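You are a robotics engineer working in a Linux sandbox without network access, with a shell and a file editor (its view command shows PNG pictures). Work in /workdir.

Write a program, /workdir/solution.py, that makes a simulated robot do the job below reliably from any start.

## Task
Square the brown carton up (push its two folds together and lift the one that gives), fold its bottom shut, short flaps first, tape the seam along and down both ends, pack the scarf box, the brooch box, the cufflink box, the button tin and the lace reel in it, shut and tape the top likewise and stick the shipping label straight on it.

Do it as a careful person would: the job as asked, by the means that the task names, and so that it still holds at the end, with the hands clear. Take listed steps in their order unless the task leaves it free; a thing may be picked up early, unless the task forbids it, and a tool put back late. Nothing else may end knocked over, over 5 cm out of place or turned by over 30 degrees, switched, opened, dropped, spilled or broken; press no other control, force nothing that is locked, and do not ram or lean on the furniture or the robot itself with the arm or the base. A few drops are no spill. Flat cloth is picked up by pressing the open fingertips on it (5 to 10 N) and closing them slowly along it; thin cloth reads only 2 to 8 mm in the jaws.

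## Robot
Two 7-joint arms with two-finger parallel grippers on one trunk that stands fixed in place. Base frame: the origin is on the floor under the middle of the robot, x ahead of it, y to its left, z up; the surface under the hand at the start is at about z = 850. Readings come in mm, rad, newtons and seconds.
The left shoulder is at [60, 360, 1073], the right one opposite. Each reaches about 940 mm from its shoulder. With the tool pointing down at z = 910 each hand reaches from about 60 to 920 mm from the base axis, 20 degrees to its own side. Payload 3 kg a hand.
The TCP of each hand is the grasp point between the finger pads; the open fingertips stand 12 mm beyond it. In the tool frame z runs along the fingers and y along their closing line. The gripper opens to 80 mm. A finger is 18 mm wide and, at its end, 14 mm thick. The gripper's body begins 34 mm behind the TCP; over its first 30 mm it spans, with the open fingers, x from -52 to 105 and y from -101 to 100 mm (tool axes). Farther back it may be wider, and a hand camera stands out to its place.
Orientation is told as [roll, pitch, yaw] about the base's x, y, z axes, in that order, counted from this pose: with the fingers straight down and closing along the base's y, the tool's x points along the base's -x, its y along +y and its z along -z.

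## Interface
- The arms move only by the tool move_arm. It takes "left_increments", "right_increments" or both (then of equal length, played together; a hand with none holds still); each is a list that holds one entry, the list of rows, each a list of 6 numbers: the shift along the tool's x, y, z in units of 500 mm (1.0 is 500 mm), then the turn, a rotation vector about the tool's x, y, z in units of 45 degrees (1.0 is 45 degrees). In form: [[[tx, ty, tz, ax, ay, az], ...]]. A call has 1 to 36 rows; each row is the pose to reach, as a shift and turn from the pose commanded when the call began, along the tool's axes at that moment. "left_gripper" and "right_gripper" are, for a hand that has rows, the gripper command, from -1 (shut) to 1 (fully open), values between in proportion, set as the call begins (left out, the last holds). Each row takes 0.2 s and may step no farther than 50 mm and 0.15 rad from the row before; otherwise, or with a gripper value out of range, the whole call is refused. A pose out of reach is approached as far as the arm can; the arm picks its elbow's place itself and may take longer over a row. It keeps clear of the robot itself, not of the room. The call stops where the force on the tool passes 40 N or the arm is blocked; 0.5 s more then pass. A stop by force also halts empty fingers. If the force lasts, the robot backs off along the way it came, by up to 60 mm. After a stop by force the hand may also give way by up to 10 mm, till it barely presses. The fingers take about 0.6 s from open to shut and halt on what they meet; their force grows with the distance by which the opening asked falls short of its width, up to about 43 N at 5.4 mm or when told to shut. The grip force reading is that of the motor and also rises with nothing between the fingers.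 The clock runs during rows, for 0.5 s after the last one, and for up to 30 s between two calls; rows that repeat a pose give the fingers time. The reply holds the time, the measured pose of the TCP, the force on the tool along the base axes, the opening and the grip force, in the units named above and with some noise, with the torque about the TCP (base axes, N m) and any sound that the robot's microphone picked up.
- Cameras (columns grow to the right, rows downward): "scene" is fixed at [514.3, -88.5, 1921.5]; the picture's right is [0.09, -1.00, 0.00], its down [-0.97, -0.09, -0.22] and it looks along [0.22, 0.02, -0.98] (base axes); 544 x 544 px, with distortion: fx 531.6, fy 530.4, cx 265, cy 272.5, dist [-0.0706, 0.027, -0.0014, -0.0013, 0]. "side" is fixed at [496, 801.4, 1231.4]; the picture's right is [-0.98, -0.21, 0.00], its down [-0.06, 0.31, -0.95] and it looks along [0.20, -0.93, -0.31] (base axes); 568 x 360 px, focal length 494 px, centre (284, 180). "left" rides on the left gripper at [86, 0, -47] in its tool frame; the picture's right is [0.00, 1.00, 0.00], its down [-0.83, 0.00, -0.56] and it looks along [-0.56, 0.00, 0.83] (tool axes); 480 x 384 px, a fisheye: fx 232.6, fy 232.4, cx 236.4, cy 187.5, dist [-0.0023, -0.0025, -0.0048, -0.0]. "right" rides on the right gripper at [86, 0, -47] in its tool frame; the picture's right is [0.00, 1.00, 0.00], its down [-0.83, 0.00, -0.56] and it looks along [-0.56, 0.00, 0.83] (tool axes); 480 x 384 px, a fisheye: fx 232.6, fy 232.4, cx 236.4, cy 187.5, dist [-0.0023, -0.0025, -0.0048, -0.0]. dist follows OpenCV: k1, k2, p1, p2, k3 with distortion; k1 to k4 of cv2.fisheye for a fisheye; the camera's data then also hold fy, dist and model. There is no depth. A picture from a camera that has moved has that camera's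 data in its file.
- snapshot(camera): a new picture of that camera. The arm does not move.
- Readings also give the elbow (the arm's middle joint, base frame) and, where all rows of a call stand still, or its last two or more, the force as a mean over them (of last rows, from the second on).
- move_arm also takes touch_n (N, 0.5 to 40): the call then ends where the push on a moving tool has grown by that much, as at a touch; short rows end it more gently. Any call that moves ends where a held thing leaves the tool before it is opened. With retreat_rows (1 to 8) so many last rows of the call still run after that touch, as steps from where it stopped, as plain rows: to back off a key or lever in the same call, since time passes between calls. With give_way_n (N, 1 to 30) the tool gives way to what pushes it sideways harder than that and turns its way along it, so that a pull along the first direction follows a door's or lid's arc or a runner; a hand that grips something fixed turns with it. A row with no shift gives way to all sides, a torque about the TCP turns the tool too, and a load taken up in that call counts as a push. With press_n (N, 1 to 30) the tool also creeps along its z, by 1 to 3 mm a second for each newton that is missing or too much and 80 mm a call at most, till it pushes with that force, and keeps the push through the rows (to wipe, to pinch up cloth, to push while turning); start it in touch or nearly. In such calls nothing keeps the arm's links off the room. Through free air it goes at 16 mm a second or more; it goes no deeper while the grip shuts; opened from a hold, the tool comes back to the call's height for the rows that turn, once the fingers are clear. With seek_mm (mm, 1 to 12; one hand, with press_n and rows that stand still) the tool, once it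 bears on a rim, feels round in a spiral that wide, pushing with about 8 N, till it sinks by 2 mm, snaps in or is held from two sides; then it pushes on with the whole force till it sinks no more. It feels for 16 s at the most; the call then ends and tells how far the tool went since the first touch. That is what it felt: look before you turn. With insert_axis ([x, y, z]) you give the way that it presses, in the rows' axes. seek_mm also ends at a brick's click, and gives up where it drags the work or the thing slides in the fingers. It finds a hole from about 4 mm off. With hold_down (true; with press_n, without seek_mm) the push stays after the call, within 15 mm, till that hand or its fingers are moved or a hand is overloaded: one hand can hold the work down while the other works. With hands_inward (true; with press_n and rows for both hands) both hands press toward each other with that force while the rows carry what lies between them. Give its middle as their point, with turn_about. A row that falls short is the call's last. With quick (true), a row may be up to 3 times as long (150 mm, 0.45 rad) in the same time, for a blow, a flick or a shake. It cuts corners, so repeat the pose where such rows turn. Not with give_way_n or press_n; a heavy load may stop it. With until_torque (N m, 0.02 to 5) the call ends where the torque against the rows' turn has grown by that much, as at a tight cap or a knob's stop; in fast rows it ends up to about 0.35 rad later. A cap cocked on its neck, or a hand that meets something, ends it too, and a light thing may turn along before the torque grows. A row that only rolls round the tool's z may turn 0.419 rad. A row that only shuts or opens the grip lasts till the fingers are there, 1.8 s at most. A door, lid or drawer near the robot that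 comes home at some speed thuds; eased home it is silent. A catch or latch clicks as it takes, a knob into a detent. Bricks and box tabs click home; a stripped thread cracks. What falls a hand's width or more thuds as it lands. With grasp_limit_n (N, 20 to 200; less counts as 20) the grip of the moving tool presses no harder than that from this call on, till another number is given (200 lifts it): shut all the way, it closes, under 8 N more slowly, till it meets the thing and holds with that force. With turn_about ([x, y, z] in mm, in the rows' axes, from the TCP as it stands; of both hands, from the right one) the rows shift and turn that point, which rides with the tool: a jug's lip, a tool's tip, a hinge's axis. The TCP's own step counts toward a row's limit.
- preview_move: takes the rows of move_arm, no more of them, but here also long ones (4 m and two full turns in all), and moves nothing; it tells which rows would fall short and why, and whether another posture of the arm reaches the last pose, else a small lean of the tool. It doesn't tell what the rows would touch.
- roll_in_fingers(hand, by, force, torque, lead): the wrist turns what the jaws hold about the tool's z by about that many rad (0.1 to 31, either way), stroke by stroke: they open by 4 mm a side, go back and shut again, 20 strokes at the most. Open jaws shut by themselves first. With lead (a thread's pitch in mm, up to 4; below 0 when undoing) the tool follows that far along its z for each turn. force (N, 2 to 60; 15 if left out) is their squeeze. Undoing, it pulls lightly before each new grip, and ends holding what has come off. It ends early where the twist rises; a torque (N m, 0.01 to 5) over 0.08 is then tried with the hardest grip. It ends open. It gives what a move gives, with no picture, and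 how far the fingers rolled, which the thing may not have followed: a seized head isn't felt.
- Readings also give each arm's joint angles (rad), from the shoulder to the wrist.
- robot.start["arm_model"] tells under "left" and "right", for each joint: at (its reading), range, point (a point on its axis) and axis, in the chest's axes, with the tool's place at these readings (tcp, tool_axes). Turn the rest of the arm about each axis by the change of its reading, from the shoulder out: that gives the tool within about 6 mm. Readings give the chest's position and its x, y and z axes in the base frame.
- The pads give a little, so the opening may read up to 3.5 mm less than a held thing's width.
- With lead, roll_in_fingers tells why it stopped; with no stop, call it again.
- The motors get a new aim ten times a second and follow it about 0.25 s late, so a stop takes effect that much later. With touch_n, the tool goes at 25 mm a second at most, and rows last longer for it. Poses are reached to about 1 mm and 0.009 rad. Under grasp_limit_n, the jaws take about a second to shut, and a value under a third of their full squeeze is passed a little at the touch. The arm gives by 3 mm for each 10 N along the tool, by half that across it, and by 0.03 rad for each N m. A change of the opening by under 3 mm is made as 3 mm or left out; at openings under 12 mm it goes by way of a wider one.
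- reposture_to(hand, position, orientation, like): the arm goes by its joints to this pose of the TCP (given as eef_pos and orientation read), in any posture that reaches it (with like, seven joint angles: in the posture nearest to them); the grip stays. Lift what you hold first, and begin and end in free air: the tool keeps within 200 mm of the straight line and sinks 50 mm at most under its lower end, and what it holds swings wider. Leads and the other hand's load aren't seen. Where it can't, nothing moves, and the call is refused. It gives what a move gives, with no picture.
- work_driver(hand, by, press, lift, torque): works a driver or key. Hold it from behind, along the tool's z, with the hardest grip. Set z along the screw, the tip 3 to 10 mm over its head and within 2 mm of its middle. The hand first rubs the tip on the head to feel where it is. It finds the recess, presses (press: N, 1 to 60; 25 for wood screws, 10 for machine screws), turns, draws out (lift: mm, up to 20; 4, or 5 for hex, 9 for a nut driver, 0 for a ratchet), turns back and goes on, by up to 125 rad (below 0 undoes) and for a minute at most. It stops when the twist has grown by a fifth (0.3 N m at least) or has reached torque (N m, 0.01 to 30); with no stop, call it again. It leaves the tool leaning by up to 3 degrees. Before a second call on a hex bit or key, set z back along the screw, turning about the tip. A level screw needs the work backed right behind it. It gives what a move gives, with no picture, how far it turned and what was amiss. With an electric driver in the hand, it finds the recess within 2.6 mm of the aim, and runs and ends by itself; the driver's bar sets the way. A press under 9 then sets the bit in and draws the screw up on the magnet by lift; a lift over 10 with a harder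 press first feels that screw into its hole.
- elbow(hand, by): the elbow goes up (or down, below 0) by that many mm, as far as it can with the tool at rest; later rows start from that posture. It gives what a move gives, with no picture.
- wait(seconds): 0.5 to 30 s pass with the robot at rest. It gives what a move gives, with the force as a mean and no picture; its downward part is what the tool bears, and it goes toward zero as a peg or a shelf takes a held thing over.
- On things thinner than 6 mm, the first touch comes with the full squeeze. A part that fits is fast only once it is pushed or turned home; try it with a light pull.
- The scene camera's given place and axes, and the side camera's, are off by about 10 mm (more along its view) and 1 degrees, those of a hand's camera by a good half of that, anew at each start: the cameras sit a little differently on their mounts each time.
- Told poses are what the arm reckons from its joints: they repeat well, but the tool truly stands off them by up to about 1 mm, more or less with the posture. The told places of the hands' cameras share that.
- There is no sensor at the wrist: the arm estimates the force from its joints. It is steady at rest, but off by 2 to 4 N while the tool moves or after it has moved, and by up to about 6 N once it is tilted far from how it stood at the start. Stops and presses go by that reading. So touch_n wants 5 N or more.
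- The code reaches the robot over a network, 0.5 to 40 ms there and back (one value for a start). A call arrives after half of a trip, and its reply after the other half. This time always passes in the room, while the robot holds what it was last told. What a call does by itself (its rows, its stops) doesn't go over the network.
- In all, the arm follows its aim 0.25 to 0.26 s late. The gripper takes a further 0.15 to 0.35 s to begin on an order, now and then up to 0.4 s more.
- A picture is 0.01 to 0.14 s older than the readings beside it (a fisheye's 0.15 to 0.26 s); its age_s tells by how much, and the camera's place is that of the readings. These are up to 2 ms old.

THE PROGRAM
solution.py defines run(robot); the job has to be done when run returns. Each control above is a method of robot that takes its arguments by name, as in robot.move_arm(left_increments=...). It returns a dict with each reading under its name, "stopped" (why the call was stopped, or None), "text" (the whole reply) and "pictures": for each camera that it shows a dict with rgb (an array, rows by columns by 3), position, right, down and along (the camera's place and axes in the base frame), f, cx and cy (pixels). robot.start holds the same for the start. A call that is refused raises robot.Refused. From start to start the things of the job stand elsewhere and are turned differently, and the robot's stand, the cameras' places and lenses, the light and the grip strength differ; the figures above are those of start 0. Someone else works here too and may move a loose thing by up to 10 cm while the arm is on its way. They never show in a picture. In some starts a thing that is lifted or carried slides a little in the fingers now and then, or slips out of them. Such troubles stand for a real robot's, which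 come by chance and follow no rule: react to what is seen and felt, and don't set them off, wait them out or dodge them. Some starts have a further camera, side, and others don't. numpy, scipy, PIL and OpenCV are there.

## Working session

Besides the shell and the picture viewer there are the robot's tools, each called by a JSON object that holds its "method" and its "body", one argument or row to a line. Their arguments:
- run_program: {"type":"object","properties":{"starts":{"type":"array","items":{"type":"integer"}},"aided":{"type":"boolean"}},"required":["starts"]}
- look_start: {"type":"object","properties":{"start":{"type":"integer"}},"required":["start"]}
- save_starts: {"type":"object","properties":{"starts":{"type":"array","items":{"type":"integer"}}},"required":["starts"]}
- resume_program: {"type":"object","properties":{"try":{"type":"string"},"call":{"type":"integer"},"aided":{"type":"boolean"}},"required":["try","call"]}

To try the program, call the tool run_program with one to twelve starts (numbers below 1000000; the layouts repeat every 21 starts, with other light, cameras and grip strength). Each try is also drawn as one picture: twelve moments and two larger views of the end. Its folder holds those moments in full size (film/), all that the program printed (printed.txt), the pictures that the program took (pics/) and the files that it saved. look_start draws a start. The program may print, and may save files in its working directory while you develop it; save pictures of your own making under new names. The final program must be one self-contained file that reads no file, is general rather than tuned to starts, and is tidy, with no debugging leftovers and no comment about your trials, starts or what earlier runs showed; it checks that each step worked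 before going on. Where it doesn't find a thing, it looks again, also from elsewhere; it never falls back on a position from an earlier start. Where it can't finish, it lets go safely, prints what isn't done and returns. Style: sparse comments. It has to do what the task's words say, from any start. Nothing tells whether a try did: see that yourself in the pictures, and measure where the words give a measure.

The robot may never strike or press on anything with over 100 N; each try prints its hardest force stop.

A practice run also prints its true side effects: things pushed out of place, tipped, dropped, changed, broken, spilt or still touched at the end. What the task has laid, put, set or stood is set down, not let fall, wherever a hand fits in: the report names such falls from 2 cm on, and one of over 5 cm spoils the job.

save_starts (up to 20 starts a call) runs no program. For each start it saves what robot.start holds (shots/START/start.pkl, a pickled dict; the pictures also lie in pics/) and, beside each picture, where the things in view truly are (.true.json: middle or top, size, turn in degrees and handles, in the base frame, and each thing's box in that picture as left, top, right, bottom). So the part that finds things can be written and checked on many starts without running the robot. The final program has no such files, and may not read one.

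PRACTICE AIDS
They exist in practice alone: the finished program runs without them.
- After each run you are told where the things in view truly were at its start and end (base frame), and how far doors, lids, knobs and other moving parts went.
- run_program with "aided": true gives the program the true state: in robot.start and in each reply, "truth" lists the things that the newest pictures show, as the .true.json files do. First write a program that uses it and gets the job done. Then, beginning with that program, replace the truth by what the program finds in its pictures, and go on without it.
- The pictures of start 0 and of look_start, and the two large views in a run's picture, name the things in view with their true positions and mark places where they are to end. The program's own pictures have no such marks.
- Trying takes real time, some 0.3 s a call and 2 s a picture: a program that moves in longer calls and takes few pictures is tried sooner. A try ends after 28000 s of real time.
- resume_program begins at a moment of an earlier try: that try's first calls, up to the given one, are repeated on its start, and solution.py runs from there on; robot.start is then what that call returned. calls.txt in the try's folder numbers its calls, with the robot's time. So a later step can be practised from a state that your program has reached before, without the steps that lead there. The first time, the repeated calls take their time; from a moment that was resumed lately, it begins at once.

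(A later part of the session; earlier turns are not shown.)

```bash
cd /workdir && cat src/p_label.py src/e_fit.py src/f_find.py src/b_kin.py
```

```text
def reaching(pitch):
    """Axes of the right hand with its fingers forward and down, one jaw above the other."""
    return aim(vec(cos(pitch), 0, -sin(pitch)), -Y)


def reach_out(A, high, work):
    """Takes a posture whose wrist bends up and down, since it is nearly straight at the work."""
    A.ready("right", high, A.chain["right"].solve(work, (0, 0.6, 0, 1.6, -1.57, 0.3, 0.3), held=[4])[0])


def take_label(A, L):
    grip = pose(vec(-39, 10, 5) - reaching(40) @ TIP, reaching(40))
    reach_out(A, shifted(L @ grip, vec(-130, 0, 220)), L @ grip)
    L, score = find_label([A.look("right", shifted(L @ grip, vec(-70, 0, 120)), grip=80)], L[:2, 3], 130)
    T = L @ grip
    A.go("right", [shifted(T, vec(-70, 0, 120)), shifted(T, vec(-30, 0, 10))], grip=44)
    A.go("right", T, step=10, hold=1)
    A.grip("right", 0)
    A.go("right", [shifted(T, vec(-10, 0, 20)), shifted(T, vec(-20, 0, 60))], step=6)
    A.go("right", shifted(T, vec(-60, 0, 150)), step=15)


def stick_label(A, B):
    L = B @ pose(vec(-5, -27, RIM_UP + 1.6))

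    def hold(pitch, z):
        return L @ pose(vec(-19, 10, z) - reaching(pitch) @ vec(0, 0, 32), reaching(pitch))

    def dab(x, z):
        return L @ pose(vec(x, 0, z + 10.5), DOWN)

    reach_out(A, shifted(hold(30, 100), vec(0, -100, 90)), hold(30, 100))
    A.go("right", hold(30, 100), step=25)
    A.go("right", [hold(30, 70), hold(32, 45), hold(40, 22)], step=6)
    A.go("right", [hold(50, 3), hold(50, -4), hold(50, 1)], step=3)
    A.grip("right", 14)
    here = A.cmd["right"]
    A.go("right", [shifted(here, -d * here[:3, 2]) for d in (10, 20, 30, 90)], step=10)
    A.ready("right", dab(-45, 190))
    A.go("right", dab(-45, 30), grip=30)
    for x in (-45, 0, 45):
        A.go("right", [dab(x, 8), dab(x, -4)], step=6, hold=1)
        A.go("right", dab(x, 8))
    A.go("right", dab(0, 100))


BINS = 12


def block(T, xs, ys, zs):
    """A box given by its extents in the frame T, as its own frame and half sizes."""
    span = np.array([xs, ys, zs], float)
    return T @ pose(span.mean(1)), np.abs(span[:, 1] - span[:, 0]) / 2


def hand_blocks(T, width):
    half = width / 2
    return [block(T, (-23, 23), (-104, 104), (-100, -31)), block(T, (-55, -20), (-19, 19), (-85, -40)),
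            block(T, (-46, 46), (-46, 46), (-300, -100)),
            block(T, (-12, 12), (half - 2, half + 28), (-34, 15)), block(T, (-12, 12), (2 - half, -half - 28), (-34, 15))]


def hand_points(poses, width):
    parts = [((-20, 20), (-100, 100), (-100, -34)), ((-52, -30), (-17, 17), (-82, -42)), ((76, 110), (-17, 17), (-80, -45)),
             ((-38, 38), (-38, 38), (-230, -105)), ((-9, 9), (-width / 2 - 16, -width / 2), (-34, 12)), ((-9, 9), (width / 2, width / 2 + 16), (-34, 12))]
    cloud = np.vstack([np.stack(np.meshgrid(*[np.linspace(a, b, round((b - a) / 16) + 2) for a, b in part]), -1).reshape(-1, 3) for part in parts])
    return np.vstack([apply(T, cloud) for T in poses])


def clearance(points, blocks):
    """How near the points come to the boxes; below zero inside."""
    gaps = [np.abs(apply(inv(F), points)) - half for F, half in blocks]
    return min(((np.linalg.norm(np.maximum(g, 0), axis=1) + np.minimum(g.max(1), 0)).min() for g in gaps), default=math.inf)


def hidden(eye, points, blocks, slack=0.0):
    """Which points a box stands in front of."""
    out = np.zeros(points.shape[:-1], bool)
    for T, half in blocks:
        start, way = apply(inv(T), eye), (points - eye) @ T[:3, :3] + 1e-9
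        a, b = (-half + slack - start) / way, (half - slack - start) / way
        enter, leave = np.minimum(a, b).max(-1), np.maximum(a, b).min(-1)
        out |= (enter < leave) & (leave > 0) & (enter < 1)
    return out


def outline(corners, closed=True, step=9.0):
    """Points along a chain of corners, each with the direction of its edge."""
    corners = np.asarray(corners, float)
    parts = []
    for a, b in zip(corners, np.roll(corners, -1, 0) if closed else corners[1:]):
        n = max(1, round(np.linalg.norm(b - a) / step))
        parts.append(np.c_[a + np.outer((np.arange(n) + 0.5) / n, b - a), np.tile(unit(b - a), (n, 1))])
    return np.vstack(parts)


def rectangle(xs, ys, z, step=9.0):
    return outline([(xs[0], ys[0], z), (xs[1], ys[0], z), (xs[1], ys[1], z), (xs[0], ys[1], z)], step=step)


def circle(x, y, z, radius, count=28):
    a = np.arange(count) * 2 * math.pi / count
    return np.c_[x + radius * np.cos(a), y + radius * np.sin(a), z + 0 * a, -np.sin(a), np.cos(a), 0 * a]


def carried(T, edges):
    return np.c_[apply(T, edges[:, :3]), edges[:, 3:] @ T[:3, :3].T]


def on_table(x, y, yaw):
    return pose(vec(x, y, TABLE), rot(Z, yaw))


class View:
    """A picture with how well an edge of each direction fits each of its pixels."""

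    def __init__(self, pic, blocks):
        self.pic, self.blocks, self.maps = pic, blocks, {}
        image = cv2.GaussianBlur(np.log(pic["rgb"].astype(np.float32) + 12), (0, 0), 0.8)
        gx, gy = (cv2.Scharr(image, -1, *d) / 32 for d in ((1, 0), (0, 1)))
        xx, xy, yy = ((a * b).sum(2) for a, b in ((gx, gx), (gx, gy), (gy, gy)))
        local = cv2.GaussianBlur(cv2.dilate(np.sqrt(xx + yy), np.ones((5, 5))), (0, 0), 1.5)
        rows, columns = np.indices(xx.shape)
        lens = np.hypot(columns - pic["cx"], rows - pic["cy"]) < 232
        self.sharp = []
        for k in range(BINS):
            c, s = cos(180 * k / BINS), sin(180 * k / BINS)
            along, across = xx * c * c + 2 * xy * c * s + yy * s * s, xx * s * s - 2 * xy * c * s + yy * c * c
            self.sharp.append(lens * np.maximum(np.sqrt(np.abs(across)) - 1.5 * np.sqrt(np.abs(along)), 0) / (local + 0.035))

    def scores(self, points, directions, blur):
        if blur not in self.maps:
            wide = np.ones((2 * blur + 1,) * 2)
            self.maps[blur] = np.vstack([cv2.GaussianBlur(cv2.dilate(m, wide), (0, 0), 0.6 * blur) if blur else m for m in self.sharp])
        height = len(self.sharp[0])
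        px = project(self.pic, points)
        d = project(self.pic, points + directions) - px
        k = np.round(np.arctan2(d[..., 1], d[..., 0]) * BINS / math.pi) % BINS
        rows = np.where((px[..., 1] > 1) & (px[..., 1] < height - 2), px[..., 1] + k * height, -9)
        return cv2.remap(self.maps[blur], px[..., 0].astype(np.float32), rows.astype(np.float32), cv2.INTER_LINEAR)

    def sees(self, points, blocks=()):
        px, eye = project(self.pic, points), self.pic["position"]
        inside = (np.hypot(px[..., 0] - self.pic["cx"], px[..., 1] - self.pic["cy"]) < 230) & (px[..., 1] > 2) & (px[..., 1] < 380)
        return inside & ~hidden(eye, points, self.blocks) & ~hidden(eye, points, blocks, 0.6)


def fit(views, model, place, spread, shape=(), play=()):
    """Lays a model's edges on the pictures. It stands on the table at place (x, y, yaw), give or take the spread (mm, degrees);
    the angles of its shape may differ by their play. Returns place, shape and how well the edges fit, from 0 to 1."""
    place, shape, reach = np.array(place, float), np.array(shape, float), vec(*np.broadcast_to(spread[0], 2), spread[1])
    low, high = shape - play, shape + play
    size = np.linalg.norm(model(*shape)[0][:, :2], axis=1).max()
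    scale = np.mean([np.linalg.norm(v.pic["position"] - vec(*place[:2], TABLE + 60)) / v.pic["f"] for v in views])

    def seen(angles):
        T, (edges, blocks) = on_table(*place), model(*angles)
        return [np.flatnonzero(v.sees(apply(T, edges[:, :3]), [(T @ F, half) for F, half in blocks])) for v in views]

    def rate(places, angles, shown, blur):
        edges, total = model(*angles)[0], np.zeros(len(places))
        c, s = np.cos(np.radians(places[:, 2:])), np.sin(np.radians(places[:, 2:]))
        for view, use in zip(views, shown):
            if len(use):
                x, y, z, dx, dy, dz = edges[use].T
                points = np.stack([places[:, :1] + c * x - s * y, places[:, 1:2] + s * x + c * y, TABLE + z + 0 * c], -1)
                total += view.scores(points, np.stack([c * dx - s * dy, s * dx + c * dy, dz + 0 * c], -1), blur).sum(1)
        return total

    def variants(i, by, count):
        return [np.where(np.arange(len(shape)) == i, a, shape) for a in np.unique(np.clip(shape[i] + by * np.arange(-count, count + 1), low[i], high[i]))]

    first = step = max(4.0, min(9.0, reach[0] / 6))
    while step > 0.3:
        blur, shown, steps = round(0.55 * step / scale - 0.2), seen(shape), vec(step, step, math.degrees(step / size))
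        axes = [p + d * np.arange(-round(r / d), round(r / d) + 1) for p, r, d in zip(place, reach, steps)]
        places = np.stack(np.meshgrid(*axes), -1).reshape(-1, 3)
        shapes = variants(0, 0.6 * step, math.ceil(play[0] / 0.6 / step) if step == first else 2) if len(shape) else [shape]
        thin = 1 + len(shapes) * len(places) * sum(map(len, shown)) // 8000000
        parts = np.array_split(places, len(places) // 3000 + 1)
        rates = np.array([np.concatenate([rate(part, a, [use[::thin] for use in shown], blur) for part in parts]) for a in shapes])
        i, j = np.unravel_index(rates.argmax(), rates.shape)
        shape, place = shapes[i], places[j]
        shown = seen(shape)
        for i in range(1, len(shape)):
            options = variants(i, 0.8 * step, math.ceil(play[i] / 0.8 / step) if step > 1.4 else 4)
            shape = max(options, key=lambda a: rate(place[None], a, shown, blur)[0])
        reach, step = (1.5 if step == first else 1) * steps * (reach > 0), step / 2
    shown = seen(shape)
    return place, shape, rate(place[None], shape, shown, 0)[0] / max(sum(map(len, shown)), len(model(*shape)[0]) / 5)


def heading(T):
    return math.degrees(math.atan2(T[1, 0], T[0, 0]))


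def spot(T):
    return vec(T[0, 3], T[1, 3], heading(T))


def likeness(view, colour):
    """How much each pixel has that colour, whatever the light."""
    image = np.log(cv2.GaussianBlur(view.pic["rgb"].astype(np.float32), (0, 0), 1) + 12)
    off = image - np.log(vec(*colour) + 12).astype(np.float32)
    shade = off.mean(2, keepdims=True)
    return np.exp(-((off - shade) ** 2).sum(2) / 0.06 - (shade[..., 0] / 0.8) ** 4)


def patches(views, colour, height, radius, middle, reach, count=1):
    """The places within reach of the middle where a patch of that colour and radius lies at that height, best first."""
    cell = 4.0
    xs, ys = (c + np.arange(-r - 40, r + 41, cell) for c, r in zip(middle, np.broadcast_to(reach, 2)))
    points = np.stack([*np.meshgrid(xs, ys), np.full((len(ys), len(xs)), TABLE + height)], -1)
    shown = [v.sees(points) for v in views]
    share = sum(sample(v.pic, points, likeness(v, colour)) * s for v, s in zip(views, shown)) / (sum(shown) + 0.3)
    rate = cv2.GaussianBlur(share, (0, 0), 0.5 * radius / cell) - 0.7 * cv2.GaussianBlur(share, (0, 0), 1.5 * radius / cell)
    rate, points = rate[10:-10, 10:-10], points[10:-10, 10:-10]
    peaks = rate == cv2.dilate(rate, np.ones((13, 13)))
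    return [(points[peaks][i, :2], rate[peaks][i]) for i in np.argsort(-rate[peaks])[:count]]


def rigid(edges, *blocks):
    return lambda: (edges, blocks)


def find_edge(views):
    """The x of the table's front edge."""
    edge = rigid(outline([(0, -500, 0), (0, 500, 0)], False, 16))
    place, _, score = fit(views, edge, (550, 0, 0), ((110, 0), 3))
    return place[0], score


def flat_edges():
    parts = [outline([(40, -125.7, 10), (259, -125.7, 7), (259, 125.7, 7), (40, 125.7, 10)], False),
             outline([(40, -121.6, 10), (-107, -123, 6), (-107, 123, 6), (40, 121.6, 10)], False)]
    parts += [outline([(u, 53 * side, 10), (u, 121 * side, 10)], False, 4) for u in (37.5, 42.5) for side in (1, -1)]
    return carried(pose(-75 * X), np.vstack(parts))


def find_flat(views, near, spread):
    """The frame of the flat carton's lower long wall, x towards the fold that lifts."""
    place, _, score = fit(views, rigid(flat_edges()), spot(near @ pose(75 * X)), spread)
    return on_table(*place) @ pose(-75 * X), score


def find_mat(views):
    """The corners of the mat that the things lie on."""
    (middle, _), = patches(views, (125, 88, 105), 5, 110, (740, 230), (180, 200))
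    corners = [(-95, -126, 5), (95, -126, 5), (95, 126, 5), (-95, 126, 5)]
    place, _, score = fit(views, rigid(outline(corners)), (*middle, 0), (45, 90))
    return apply(on_table(*place), corners), score


def find_gun(views, near=(780, -440), reach=(140, 180)):
    edges = np.vstack([circle(0, 0, 53, 38.3), circle(0, 0, 53, 53.5),
                       outline([(-76, -16, 41), (-187, -16, 41), (-187, -38, 41), (-76, -38, 41)], False, 5)])
    found = []
    for middle, _ in patches(views, (175, 52, 45), 53, 38, near, reach, 2):
        place, _, score = fit(views, rigid(edges), (*middle, 0), (20, 40))
        found.append((on_table(*place) @ pose(vec(-36, -10, 29)), score))
    return max(found, key=lambda f: f[1])


def find_label(views, near=(910, -350), reach=(130, 150)):
    """The label on its feeder, x along its length and away from the robot."""
    found = []
    for middle, _ in patches(views, (205, 200, 192), 75, 40, near, reach, 3):
        place, _, score = fit(views, rigid(rectangle((-58, 58), (-38.5, 38.5), 75, 6)), (*middle, 0), (40, 25))
        found.append((shifted(on_table(*place), 75 * Z), score))
    return max(found, key=lambda f: f[1])


def solid(size, base):
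    """The edges and the body of a box or, if it is as long as wide, of a drum."""
    x, y, top = size[0] / 2, size[1] / 2, base + size[2]
    if x == y:
        return rigid(np.vstack([circle(0, 0, top, x), circle(0, 0, base, x, 14)]), block(pose(), (-22, 22), (-22, 22), (base - 1, top - 1)))
    posts = [outline([(a, b, base), (a, b, top)], False) for a in (-x, x) for b in (-y, y)]
    return rigid(np.vstack([rectangle((-x, x), (-y, y), top, 5), rectangle((-x, x), (-y, y), base), *posts]),
                 block(pose(), (-x, x), (-y, y), (base, top)))


SURE = 0.16


def find_thing(views, name, near, reach, base=7):
    """The middle of a thing's top, x along its length, and how well both its edges and its colour fit."""
    size, colour = THINGS[name][:2]
    found = []
    for middle, share in patches(views, colour, base + size[2], size[1] / 2, near, reach, 3):
        if share > 0.04:
            place, _, score = fit(views, solid(size, base), (*middle, 0), (12 + (size[0] - size[1]) / 2, 90 * (size[0] != size[1])))
            found.append((shifted(on_table(*place), (base + size[2] + 1) * Z), score * share**0.5))
    return max(found, key=lambda f: f[1], default=(None, 0))


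@functools.cache
def sheet(length, height):
    return np.vstack([outline([(-length / 2, y, 0), (-length / 2, y, height), (length / 2, y, height), (length / 2, y, 0)], step=12)
                      for y in (0, CARD)])


def carton(rim, shear, *flaps, frame=pose()):
    """The standing carton about its middle, x along it. Its upper flaps (near, far, left, right) are folded inwards by these angles."""
    across, end = SHORT / 2 * vec(cos(shear), sin(shear), 0), vec(sin(shear), -cos(shear), 0)
    sides = ((-LONG / 2 * X, -end, SHORT, SUNK), (LONG / 2 * X, end, SHORT, SUNK), (across, Y, LONG, 0), (-across, -Y, LONG, 0))
    panels = []
    for (middle, out, length, sunk), angle in zip(sides, flaps):
        side = frame @ pose(middle, np.column_stack([vec(out[1], -out[0], 0), out, Z]))
        panels += [(side @ pose(sunk * Z), length, rim - 2 * sunk), (side @ pose((rim - sunk) * Z, rot(X, angle)), length - 5, FLAP)]
    return (np.vstack([carried(T, sheet(length, height)) for T, length, height in panels]),
            [block(T, (-length / 2, length / 2), (0, CARD), (0, height)) for T, length, height in panels])


def skewed(shear):
    """The middle of a sheared carton, seen from where it would be if it were squared about its left wall."""
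    return pose(SHORT / 2 * vec(-cos(shear), 1 - sin(shear), 0))


def find_carton(views, near, rim, shape, play, spread=(12, 6)):
    place, shape, score = fit(views, functools.partial(carton, rim), spot(near @ skewed(shape[0])), spread, shape, play)
    return on_table(*place) @ inv(skewed(shape[0])), shape, score


def find_tube(views, near):
    """The frame of the opened carton that lies on its long wall, and the angle at which its short walls stand."""
    lying = pose(vec(0, -FLAP - WALL / 2, SHORT / 2 + CARD), rot(X, -90))
    place, shape, score = fit(views, lambda a: carton(RIM_DOWN, 180 - a, 0, 0, 0, 0, frame=lying @ skewed(180 - a)), spot(near), (25, 10), (50,), (45,))
    return on_table(*place), shape[0], score


class Chain:
    """Kinematics of one arm in the base frame."""

    def __init__(self, start, hand):
        model = start["arm_model"][hand]
        chest = pose(start["chest position"], np.array(start["chest axes"]).T)
        self.zero = np.array(model["at"])
        self.low, self.high = np.array(model["range"]).T
        self.low[3] = max(self.low[3], 0.47)
        self.points = apply(chest, model["point"])
        self.axes = np.array([chest[:3, :3] @ unit(a) for a in model["axis"]])
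        axes = Rotation.from_matrix(np.array(model["tool_axes"]).T).as_matrix()
        self.tool = chest @ pose(model["tcp"], axes)

    def forward(self, q):
        T, points, axes = np.eye(4), [], []
        for p, a, angle in zip(self.points, self.axes, q - self.zero):
            points.append(apply(T, p))
            axes.append(T[:3, :3] @ a)
            R = cv2.Rodrigues(a * angle)[0]
            T = T @ pose(p - R @ p, R)
        return T @ self.tool, np.array(points), np.array(axes)

    def solve(self, goal, q, margin=0.05, rounds=60, held=()):
        """Joint angles near q for a pose, and how far (mm) they miss it."""
        q = np.array(q, float)
        low, high = self.low + margin, self.high - margin
        for _ in range(rounds):
            T, points, axes = self.forward(q)
            error = np.r_[goal[:3, 3] - T[:3, 3], 300 * cv2.Rodrigues(goal[:3, :3] @ T[:3, :3].T)[0].ravel()]
            miss = np.linalg.norm(error)
            if miss < 0.3:
                break
            J = np.vstack([np.cross(axes, T[:3, 3] - points).T, 300 * axes.T])
            J[:, list(held)] = 0
            for _ in range(2):
                dq = J.T @ np.linalg.solve(J @ J.T + 100 * np.eye(6), error)
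                J[:, ((q <= low) & (dq < 0)) | ((q >= high) & (dq > 0))] = 0
            q = np.clip(q + dq * min(1, 0.3 / (np.abs(dq).max() + 1e-9)), low, high)
        return q, miss

    def elbow_out(self, goal, shoulder=0.0):
        tries = [self.solve(goal, (shoulder, 0.3, 0.3, 1.8, 0, 1.2, roll), held=[0]) for roll in (-0.8, -2.8, 1.2)]
        return min(tries, key=lambda t: round(t[1] / 5))[0]
```

```bash
cd /workdir && cat src/dbg.py src/c_cam.py src/d_cal.py build.sh mk.py
```

```text
import pickle, time, traceback, re, json
np.set_printoptions(precision=1, suppress=True, linewidth=200)
_n = [0]
_log = open("log.txt", "w", buffering=1)
_log2 = open("replies.txt", "w", buffering=1)
_print = print


def print(*a):
    _print(*a, file=_log)


def keep(A, camera, name=None):
    r = A.robot.snapshot(camera=camera)
    pic = r["pictures"][camera]
    _n[0] += 1
    name = f"p{_n[0]:02d}_{name or camera}"
    A.truth = r.get("truth")
    if A.truth is not None: A.last["truth"] = A.truth
    pickle.dump({"pic": pic, "truth": r.get("truth"), "mount": A.mount.get(camera), "state": {k: v for k, v in A.last.items() if k != "pictures"}}, open(name + ".pkl", "wb"))
    cv2.imwrite(name + ".png", pic["rgb"][:, :, ::-1])
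    return pic


Arms.picture = keep
USE_TRUTH = False
FIRST, LAST, STATE = 0, 99, None


def true_carton(A, B, rim):
    F, a = true_front(A)
    if F is None: return None
    T = truth(A); C = true_box(A); flipped = C[2, 2] < 0
    yaw = heading(C); back = abs(wrap(yaw - heading(B))) > 90
    shear = a if flipped else 180 - a
    e = "b" if flipped else "t"
    order = ["left", "right"][::-1 if back else 1] + ["front", "back"][::-1 if back != flipped else 1]
    flaps = [T.get(f"c {n} {e}", {}).get("now", np.nan) for n in order]
    M = on_table(*C[:2, 3], yaw + 180 * back) @ pose(vec(75 * cos(shear), 75 * sin(shear) - 75, 0))
    return M, vec(shear, *flaps)


def err(name, T, dyaw=0):
    t = [t for t in _A.truth or [] if t["name"] == name]
    if not t or T is None: return None
    e = spot(inv(on_table(*t[0]["centre"][:2], t[0]["yaw"] + dyaw)) @ T); e[2] = wrap(e[2], 180)
    return e


def spy(name, show):
    f = globals()[name]

    def g(*a, **k):
        t0 = time.process_time()
        r = f(*a, **k)
        try: print(f"SEEN p{_n[0]} {name[5:]}", *show(a, r), "cpu %.1f" % (time.process_time() - t0))
        except Exception as e: print("SEEN", name, "?", repr(e))
        return r
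    globals()[name] = g


def show_carton(a, r):
    t = true_carton(_A, r[0], a[2])
    pickle.dump((len(a[0]), r[0], a[2], r[1]), open(f"p{_n[0]:02d}.fit", "wb"))
    return [spot(r[0]), r[1].round().astype(int), "score %.2f" % r[2], *(["err", spot(inv(t[0]) @ r[0]), (r[1] - t[1]).round()] if t else [])]


def show_tube(a, r):
    F0, s = true_front(_A)
    return [spot(r[0]), "%.0f score %.2f" % r[1:], *(["err", spot(inv(flat(_A)) @ r[0]), round(r[1] - s)] if F0 is not None else [])]


spy("find_carton", show_carton)
spy("find_tube", show_tube)
spy("find_edge", lambda a, r: ["%.0f score %.2f" % r])
spy("find_mat", lambda a, r: [r[0][:, :2].round().ravel(), "score %.2f" % r[1]])
spy("find_flat", lambda a, r: [spot(r[0]), "err", err("brown carton", r[0]), "score %.2f" % r[1]])
spy("find_gun", lambda a, r: [spot(r[0]), "err", err("red tape gun", r[0]), "score %.2f" % r[1]])
spy("find_label", lambda a, r: [spot(r[0]), "err", err("shipping label", r[0], 90), "score %.2f" % r[1]])
spy("find_thing", lambda a, r: [a[1], None if r[0] is None else spot(r[0]), "err", err(a[1], r[0]), "score %.2f" % r[1]])


class Spy:
    """Logs every call of the robot."""

    def __init__(self, robot):
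        self.robot, self.n = robot, 0

    def __getattr__(self, name):
        f = getattr(self.robot, name)
        if name in ("start", "Refused"): return f

        def g(**k):
            self.n += 1
            frames = [fr for fr in traceback.extract_stack() if fr.filename == traceback.extract_stack()[-1].filename]
            where = [fr for fr in frames if fr.name not in ("g", "play", "move", "go", "grip", "look", "ready", "reposture", "keep", "by_flaps", "roll", "<listcomp>", "<lambda>", "set_elbow")][-1]
            r = f(**k)
            if name != "snapshot": log_reply(self.n, where, name, k, r)
            return r
        return g


def log_reply(n, where, name, k, r):
    s = f"#{n} {r['clock']:.0f}s {where.name}:{where.lineno}" + ("" if name == "move_arm" else " " + name)
    for h in HANDS:
        F = np.array(r[h + "_force"])
        if h + "_increments" in k or k.get("hand") == h or np.linalg.norm(F) > 6:
            s += f" |{h[0]} {np.round(r[h + '_eef_pos']).astype(int)} F{F.round().astype(int)} w{r[h + '_grip_width']:.1f}"
            if h + "_gripper" in k and r[h + "_grasp_force"] > 3: s += f" g{r[h + '_grasp_force']:.0f}"
            if name != "move_arm": s += f" q{np.array(r[h + '_joint angles'])}"
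    for line in r["text"].split("\n"):
        if not line.startswith(("stops so far", "clock", "left_", "right_", "chest", "right joints", "left joints")): s += " // " + line[:130]
    if r.get("truth"): s += " ::" + brief(types.SimpleNamespace(last=r))
    print(re.sub(r"\[ +", "[", re.sub(" +", " ", s)))
    _log2.write(json.dumps({"n": n, "where": f"{where.name}:{where.lineno}", **{a: b for a, b in r.items() if a != "pictures"}}, default=lambda x: np.asarray(x).tolist()) + "\n")


def brief(A):
    T = truth(A); B = true_box(A)
    s = f" W{true_front(A)[1]:.0f}"
    for e in "bt":
        v = [f"{T[f'c {n} {e}']['now']:.0f}" if f"c {n} {e}" in T else "-" for n in ("left", "right", "front", "back")]
        if set(v) - {"-", "90"}: s += f" {e}[" + " ".join(v) + "]"
    if B is not None:
        s += f" at {B[:3,3].round().astype(int)} {math.degrees(math.atan2(B[1,0],B[0,0])):.0f}"
        if abs(B[2, 2]) < 0.9995: s += f" v{(B[:3,2]*100).round().astype(int)}"
    return s


def main(A):
    room = types.SimpleNamespace()
    first = FIRST if A.last["clock"] > 1 else 0
    if first:
        A.mount, room, A.cmd = pickle.loads(STATE)
    for i, step in enumerate(STEPS):
        if first <= i <= LAST:
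            pickle.dump((A.mount, room, A.cmd), open(f"state{i}.bin", "wb"))
            print(f"=== {i} {step.__name__} t={A.last['clock']:.1f}")
            step(A, room)
            if i == 0: print("ROOM flat", spot(room.flat), "work", spot(room.work))
    pickle.dump((A.mount, room, A.cmd), open(f"state{LAST + 1}.bin", "wb"))
    print(f"=== end t={A.last['clock']:.1f}")


def truth(A):
    return {t["name"].replace("brown carton", "c").replace("bottom", "b").replace("top", "t").replace(" flap", ""): t for t in (A.last.get("truth") or [])}


def say(A):
    print(A.joints("left"), A.joints("right"))


def true_front(A):
    """Front wall frame (u, v, w) and shear angle."""
    T = truth(A)
    W = [v["now"] if "back" not in k else 180 - v["now"] for k, v in T.items() if k.endswith("wall") and "now" in v]
    a = W[0] if W else 90.0
    e = vec(math.cos(math.radians(a)), 0, math.sin(math.radians(a))); n = vec(e[2], 0, -e[0]); h = vec(0, 0, 1.75)
    M, P = [], []
    def add(k, f, m):
        if k in T and f in T[k]: M.append(m); P.append(T[k][f])
    add("c", "centre", vec(0, 0, 0)); add("c inside", "top", vec(0, -44, 76.75))
    add("c right wall", "pivot", 110*X + h); add("c back wall", "pivot", 110*X + h + 150*e); add("c left wall", "pivot", -110*X + h + 150*e)
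    for s, k in ((1, "t"), (-1, "b")):
        add("c front " + k, "pivot", s*50.7*Y); add("c back " + k, "pivot", s*50.7*Y + 2*h + 150*e)
        add("c right " + k, "pivot", s*46.6*Y + 110*X + h + 75*e + 1.75*n); add("c left " + k, "pivot", s*46.6*Y - 110*X + h + 75*e - 1.75*n)
    if len(M) < 3: return None, a
    M, P = np.array(M), np.array(P, float)
    R = Rotation.align_vectors(P - P.mean(0), M - M.mean(0))[0].as_matrix()
    return pose(P.mean(0) - R @ M.mean(0), R), a


def true_box(A):
    F, a = true_front(A)
    if F is None: return None
    return pose(apply(F, vec(75*math.cos(math.radians(a)), 0, 1.75 + 75*math.sin(math.radians(a)))), F[:3, :3] @ np.column_stack([X, -Z, Y]))


def box(A):
    T = true_box(A)
    yaw = wrap(math.degrees(math.atan2(T[1, 0], T[0, 0])), 180)
    return pose(vec(*T[:2, 3], 850), rot(Z, yaw))


def flat(A):
    F0 = true_front(A)[0]
    return pose(vec(*F0[:2, 3], 850), rot(Z, math.degrees(math.atan2(F0[1, 0], F0[0, 0]))))


def run(robot):
    if "arm_model" not in robot.start:
        robot.start["arm_model"] = MODEL
    global _A
    A = _A = Arms(Spy(robot))
    A.truth = None
    try:
        main(A)
    except (Failed, robot.Refused) as e:
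        print("FAILED", [f"{f.name}:{f.lineno}" for f in traceback.extract_tb(e.__traceback__)][1:-1], str(e)[:400])
        print(A.joints("left"), A.joints("right"))
        for cam in ("left", "right", "scene"): keep(A, cam)
        A.robot.wait(seconds=0.5)


def camera_axes(pic):
    return Rotation.from_matrix(np.column_stack([pic["right"], pic["down"], pic["along"]])).as_matrix()


def project(pic, pts):
    """Pixels of base-frame points."""
    c = (np.asarray(pts, float) - pic["position"]) @ camera_axes(pic)
    x, y, z = c[..., 0], c[..., 1], c[..., 2]
    k = pic.get("dist", np.zeros(5))
    if pic.get("model") == "fisheye":
        r = np.hypot(x, y) + 1e-9
        t = np.minimum(np.arctan2(r, z), 1.45)
        s = t * (1 + k[0] * t**2 + k[1] * t**4 + k[2] * t**6 + k[3] * t**8) / r
        u, v = x * s, y * s
    else:
        z = np.maximum(z, 1)
        x, y = np.clip(x / z, -1.2, 1.2), np.clip(y / z, -1.2, 1.2)
        r = x * x + y * y
        s = 1 + k[0] * r + k[1] * r**2 + k[4] * r**3
        u = x * s + 2 * k[2] * x * y + k[3] * (r + 2 * x * x)
        v = y * s + k[2] * (r + 2 * y * y) + 2 * k[3] * x * y
    return np.stack([pic["cx"] + pic["f"] * u, pic["cy"] + pic.get("fy", pic["f"]) * v], -1)


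def rays(pic, px):
    """Unit base-frame directions through pixels."""
    px = np.asarray(px, float)
    K = np.array([[pic["f"], 0, pic["cx"]], [0, pic.get("fy", pic["f"]), pic["cy"]], [0, 0, 1]])
    k = np.asarray(pic.get("dist", np.zeros(5)), float)
    undo = cv2.fisheye.undistortPoints if pic.get("model") == "fisheye" else cv2.undistortPoints
    n = undo(px.reshape(-1, 1, 2), K, k).reshape(-1, 2)
    d = np.column_stack([n, np.ones(len(n))]) @ camera_axes(pic).T
    return (d / np.linalg.norm(d, axis=1, keepdims=True)).reshape(*px.shape[:-1], 3)


def on_level(pic, px, z):
    d = rays(pic, px)
    return pic["position"] + d * ((z - pic["position"][2]) / d[..., 2:])


def sample(pic, pts, image=None):
    px = project(pic, pts).astype(np.float32)
    return cv2.remap(pic["rgb"] if image is None else image, px[..., 0], px[..., 1], cv2.INTER_LINEAR)


def plan_view(pic, T, xs, ys, image=None):
    """The picture laid onto the plane z = 0 of the frame T; rows follow ys, columns xs."""
    gx, gy = np.meshgrid(xs, ys)
    return sample(pic, apply(T, np.stack([gx, gy, 0 * gx], -1)), image)


def viewing(target, distance, heading, dip):
    """The hand whose camera looks at the target from that distance."""
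    level = vec(cos(heading), sin(heading), 0)
    z = level * cos(dip + 34) - Z * sin(dip + 34)
    R = aim(z, -level * sin(dip + 34) - Z * cos(dip + 34))
    return pose(target - distance * (level * cos(dip) - Z * sin(dip)) - R @ CAMERA, R)


PADS = np.array([(0, -44.9, 3.9), (0, 44.9, 3.9)])


def clear_view(px):
    """Which pixels of a hand camera show neither its own gripper nor the rim of the lens."""
    u, v = px[..., 0] - 238, px[..., 1]
    return (np.hypot(u, v - 190) < 236) & (v > 2) & (v < 318) & ((v < 246) | (np.abs(u) > 165))


def mounted(pic, mount):
    """The picture with its camera's place corrected by a shift (mm) and a turn (degrees) in its own axes."""
    R = camera_axes(pic)
    right, down, along = (R @ cv2.Rodrigues(np.radians(mount[3:]))[0]).T
    return {**pic, "position": pic["position"] + R @ mount[:3], "right": right, "down": down, "along": along}


def find_pads(pics):
    """Pixels of the two open finger pads: what stays black in all pictures."""
    bright = cv2.GaussianBlur(np.max([pic["rgb"].max(2) for pic in pics], 0), (0, 0), 0.7).astype(float)
    pads = []
    for left in (85, 245):
        part = bright[205:335, left:left + 150]
        dark = np.percentile(part, 1.5)
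        _, _, stats, middles = cv2.connectedComponentsWithStats((part < 0.6 * dark + 0.4 * np.median(part)).astype(np.uint8))
        pads.append(middles[1 + stats[1:, 4].argmax()] + (left, 205))
    return np.array(pads)


def calibrate(pics, hand):
    """Finds how a hand camera sits on its mount, from features that it sees in several pictures and from the pads.

    The hand's pose is that of the last picture."""
    pads, seen = apply(hand, PADS), find_pads(pics)
    sift, found = cv2.SIFT_create(1500, contrastThreshold=0.012), []
    for pic in pics:
        keys, marks = sift.detectAndCompute(cv2.cvtColor(pic["rgb"], cv2.COLOR_RGB2GRAY), None)
        px = np.array([k.pt for k in keys]) - 0.25
        use = clear_view(px) | ((np.abs(px[:, 0] - 238) < 60) & (px[:, 1] < 325))
        marks = np.sqrt(marks[use] / marks[use].sum(1, keepdims=True))
        found.append((rays(pic, px[use]) @ camera_axes(pic), marks))

    def skew(mount, i, j, a, b):
        """How far, in pixels, two rays pass each other."""
        p, q = mounted(pics[i], mount), mounted(pics[j], mount)
        a, b, base = a @ camera_axes(p).T, b @ camera_axes(q).T, q["position"] - p["position"]
        n, m = np.cross(base, a), np.cross(base, b)
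        return p["f"] * (n * b).sum(-1) / np.sqrt((n * n).sum(-1) + (m * m).sum(-1))

    def errors(mount):
        off = (project(mounted(pics[-1], mount), pads) - seen).ravel()
        return np.concatenate([skew(mount, *pair) for pair in pairs] + [np.tile(off / 3, 30), mount / np.repeat((20, 2), 3)])

    mount = np.zeros(6)
    for gate, scale in ((22, 3), (4, 0.6)):
        pairs = []
        for i, j in itertools.combinations(range(len(pics)), 2):
            (a, marks), (b, others) = found[i], found[j]
            distance = np.sqrt(np.maximum(2 - 2 * marks @ others.T, 0))
            distance[np.abs(skew(mount, i, j, a[:, None], b[None])) > gate] = 1
            best = distance.argmin(1)
            first, second = np.partition(distance, 1, axis=1)[:, :2].T
            good = (first < 0.42) & (first < 0.8 * second) & (distance.argmin(0)[best] == np.arange(len(a)))
            pairs.append((i, j, a[good], b[best[good]]))
        fit = least_squares(errors, mount, loss="cauchy", f_scale=scale)
        mount = fit.x
    return mount, int((np.abs(fit.fun) < 1).sum())
#!/bin/bash
cd /workdir; cat src/[a-z]_*.py src/dbg.py src/z_model.txt "$@" > solution.py; python3 -m py_compile solution.py
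"""mk.py RUN STEP LAST [exp files]: builds a solution that goes on at that step of the run, and tells the call."""
import sys,re,subprocess,glob
run,first,last=sys.argv[1],int(sys.argv[2]),int(sys.argv[3])
d=glob.glob(f'/workdir/runs/{run}*')[0]
open('/tmp/state.py','w').write(f"\nFIRST, LAST, STATE = {first}, {last}, {open(f'{d}/state{first}.bin','rb').read()!r}\n")
subprocess.run(['/workdir/build.sh','/tmp/state.py']+sys.argv[4:])
m=re.search(rf'=== ({first} \w+|end) t=([\d.]+)',open(d+'/log.txt').read())
calls=[l.split() for l in open(d+'/calls.txt') if l[0].isdigit()]
print(d.split('/')[-1],'t',m.group(2),[c for c in calls if abs(float(c[1])-float(m.group(2)))<0.11])
```

```bash
cd /workdir && cat t16.py | head -120; sed -i 's/^SURE = 0.16/SURE = 0.18/' src/f_find.py; ./build.sh && (timeout 500 python3 t16.py 1 551 -543 | tail -30)
```

```text
exec(open('dev.py').read()); exec(open('dry.py').read())


Arms.look=lambda s,h,way=None,**o:(s.go(h,way,hold=2,**o) if way is not None else None)
see_carton=lambda views,B,rim,shape,play,spread=0:(B,np.array(shape,float))

find_tube=lambda v,F:(F,52,1)
find_flat=lambda v,F,s:(F,1)
find_gun=lambda *a:(room.gun,1)
find_label=lambda *a:(room.label,1)
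find_thing=lambda v,n,*a:(room.things[n],1)
_mv=Fake.move_arm
def mv(s,**k):
    r=_mv(s,**k)
    if 'touch_n' in k: r['stopped']='touch'
    r['text']='rip rip'
    if 'grasp_limit_n' in k and k['grasp_limit_n']==20: r['left_grip_width']=W[0]-1
    return r
Fake.move_arm=mv
_tg,_pg=take_gun,put_gun
def take_gun(A,G): r=_tg(A,G); Fake.gun=True; return r
def put_gun(A,G): _pg(A,G); Fake.gun=False
W=[0]
_rf=reach_for
def reach_for(*a):
    r=_rf(*a); W[0]=r[1]; return r
n=int(sys.argv[1]); edge=float(sys.argv[2]); T=true(n)
room=types.SimpleNamespace(edge=edge)
room.things={k:shifted(tframe(T[k]),(8+THINGS[k][0][2])*Z) for k in THINGS}
room.mat=apply(tframe(T['brooch box']),[(-48,-126,0),(143,-126,0),(143,126,0),(-48,126,0)])
room.gun=shifted(on_table(edge+200,float(sys.argv[3]),0),29*Z); room.label=shifted(tframe(T['shipping label'],90),75*Z)
room.carton=tframe(T['brown carton'])
lay_out(room)
print(spot(room.flat),spot(room.work))
A=Arms(Fake()); Fake.near=18
for h,t in zip(HANDS,(vec(720, 170, TABLE), vec(730, -270, TABLE))): A.ready(h,viewing(t,300,5,68))
for st in STEPS[1:]:
    print('==',st.__name__,A.robot.clock,A.robot.calls); st(A,room)
[700.   -83.15 -90.  ] [676.   -53.15 -11.  ]
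== open_carton 6.9 1
== shut_bottom 102.49999999999999 33
  ~~ arms 16 right j6/hand row 3/3 fold_short:183:A.move(*both(a), step=5, turn=0.08)
  ~~ arms 13 right j6/hand row 2/2 fold_short:183:A.move(*both(a), step=5, turn=0.08)
  ~~ arms 11 right j6/hand row 1/1 fold_short:183:A.move(*both(a), step=5, turn=0.08)
  ~~ arms 9 right j6/hand row 2/5 fold_short:183:A.move(*both(a), step=5, turn=0.08)
  ~~ arms 16 right j6/hand row 1/4 fold_short:183:A.move(*both(a), step=5, turn=0.08)
== tape_bottom 199.0 88
== turn_up 291.5000000000001 125
== fill 349.0000000000003 146
== shut_top 448.6000000000006 196
  ~~ arms 17 right j6/hand row 1/1 fold_short:183:A.move(*both(a), step=5, turn=0.08)
  ~~ arms 11 right j6/hand row 2/5 fold_short:183:A.move(*both(a), step=5, turn=0.08)
  ~~ arms 8 right j6/hand row 8/8 fold_flaps:222:A.go("right", [press(-12, 42, 15), press(-3, 27, 15)], step=
  ~~ arms 18 left j7/j6 row 7/10 fold_flaps:225:A.go("left", [corner(B, rim, 20), corner(B, rim, 42)], turn=
== tape_top 559.3000000000008 257
== label 652.5000000000006 295
```

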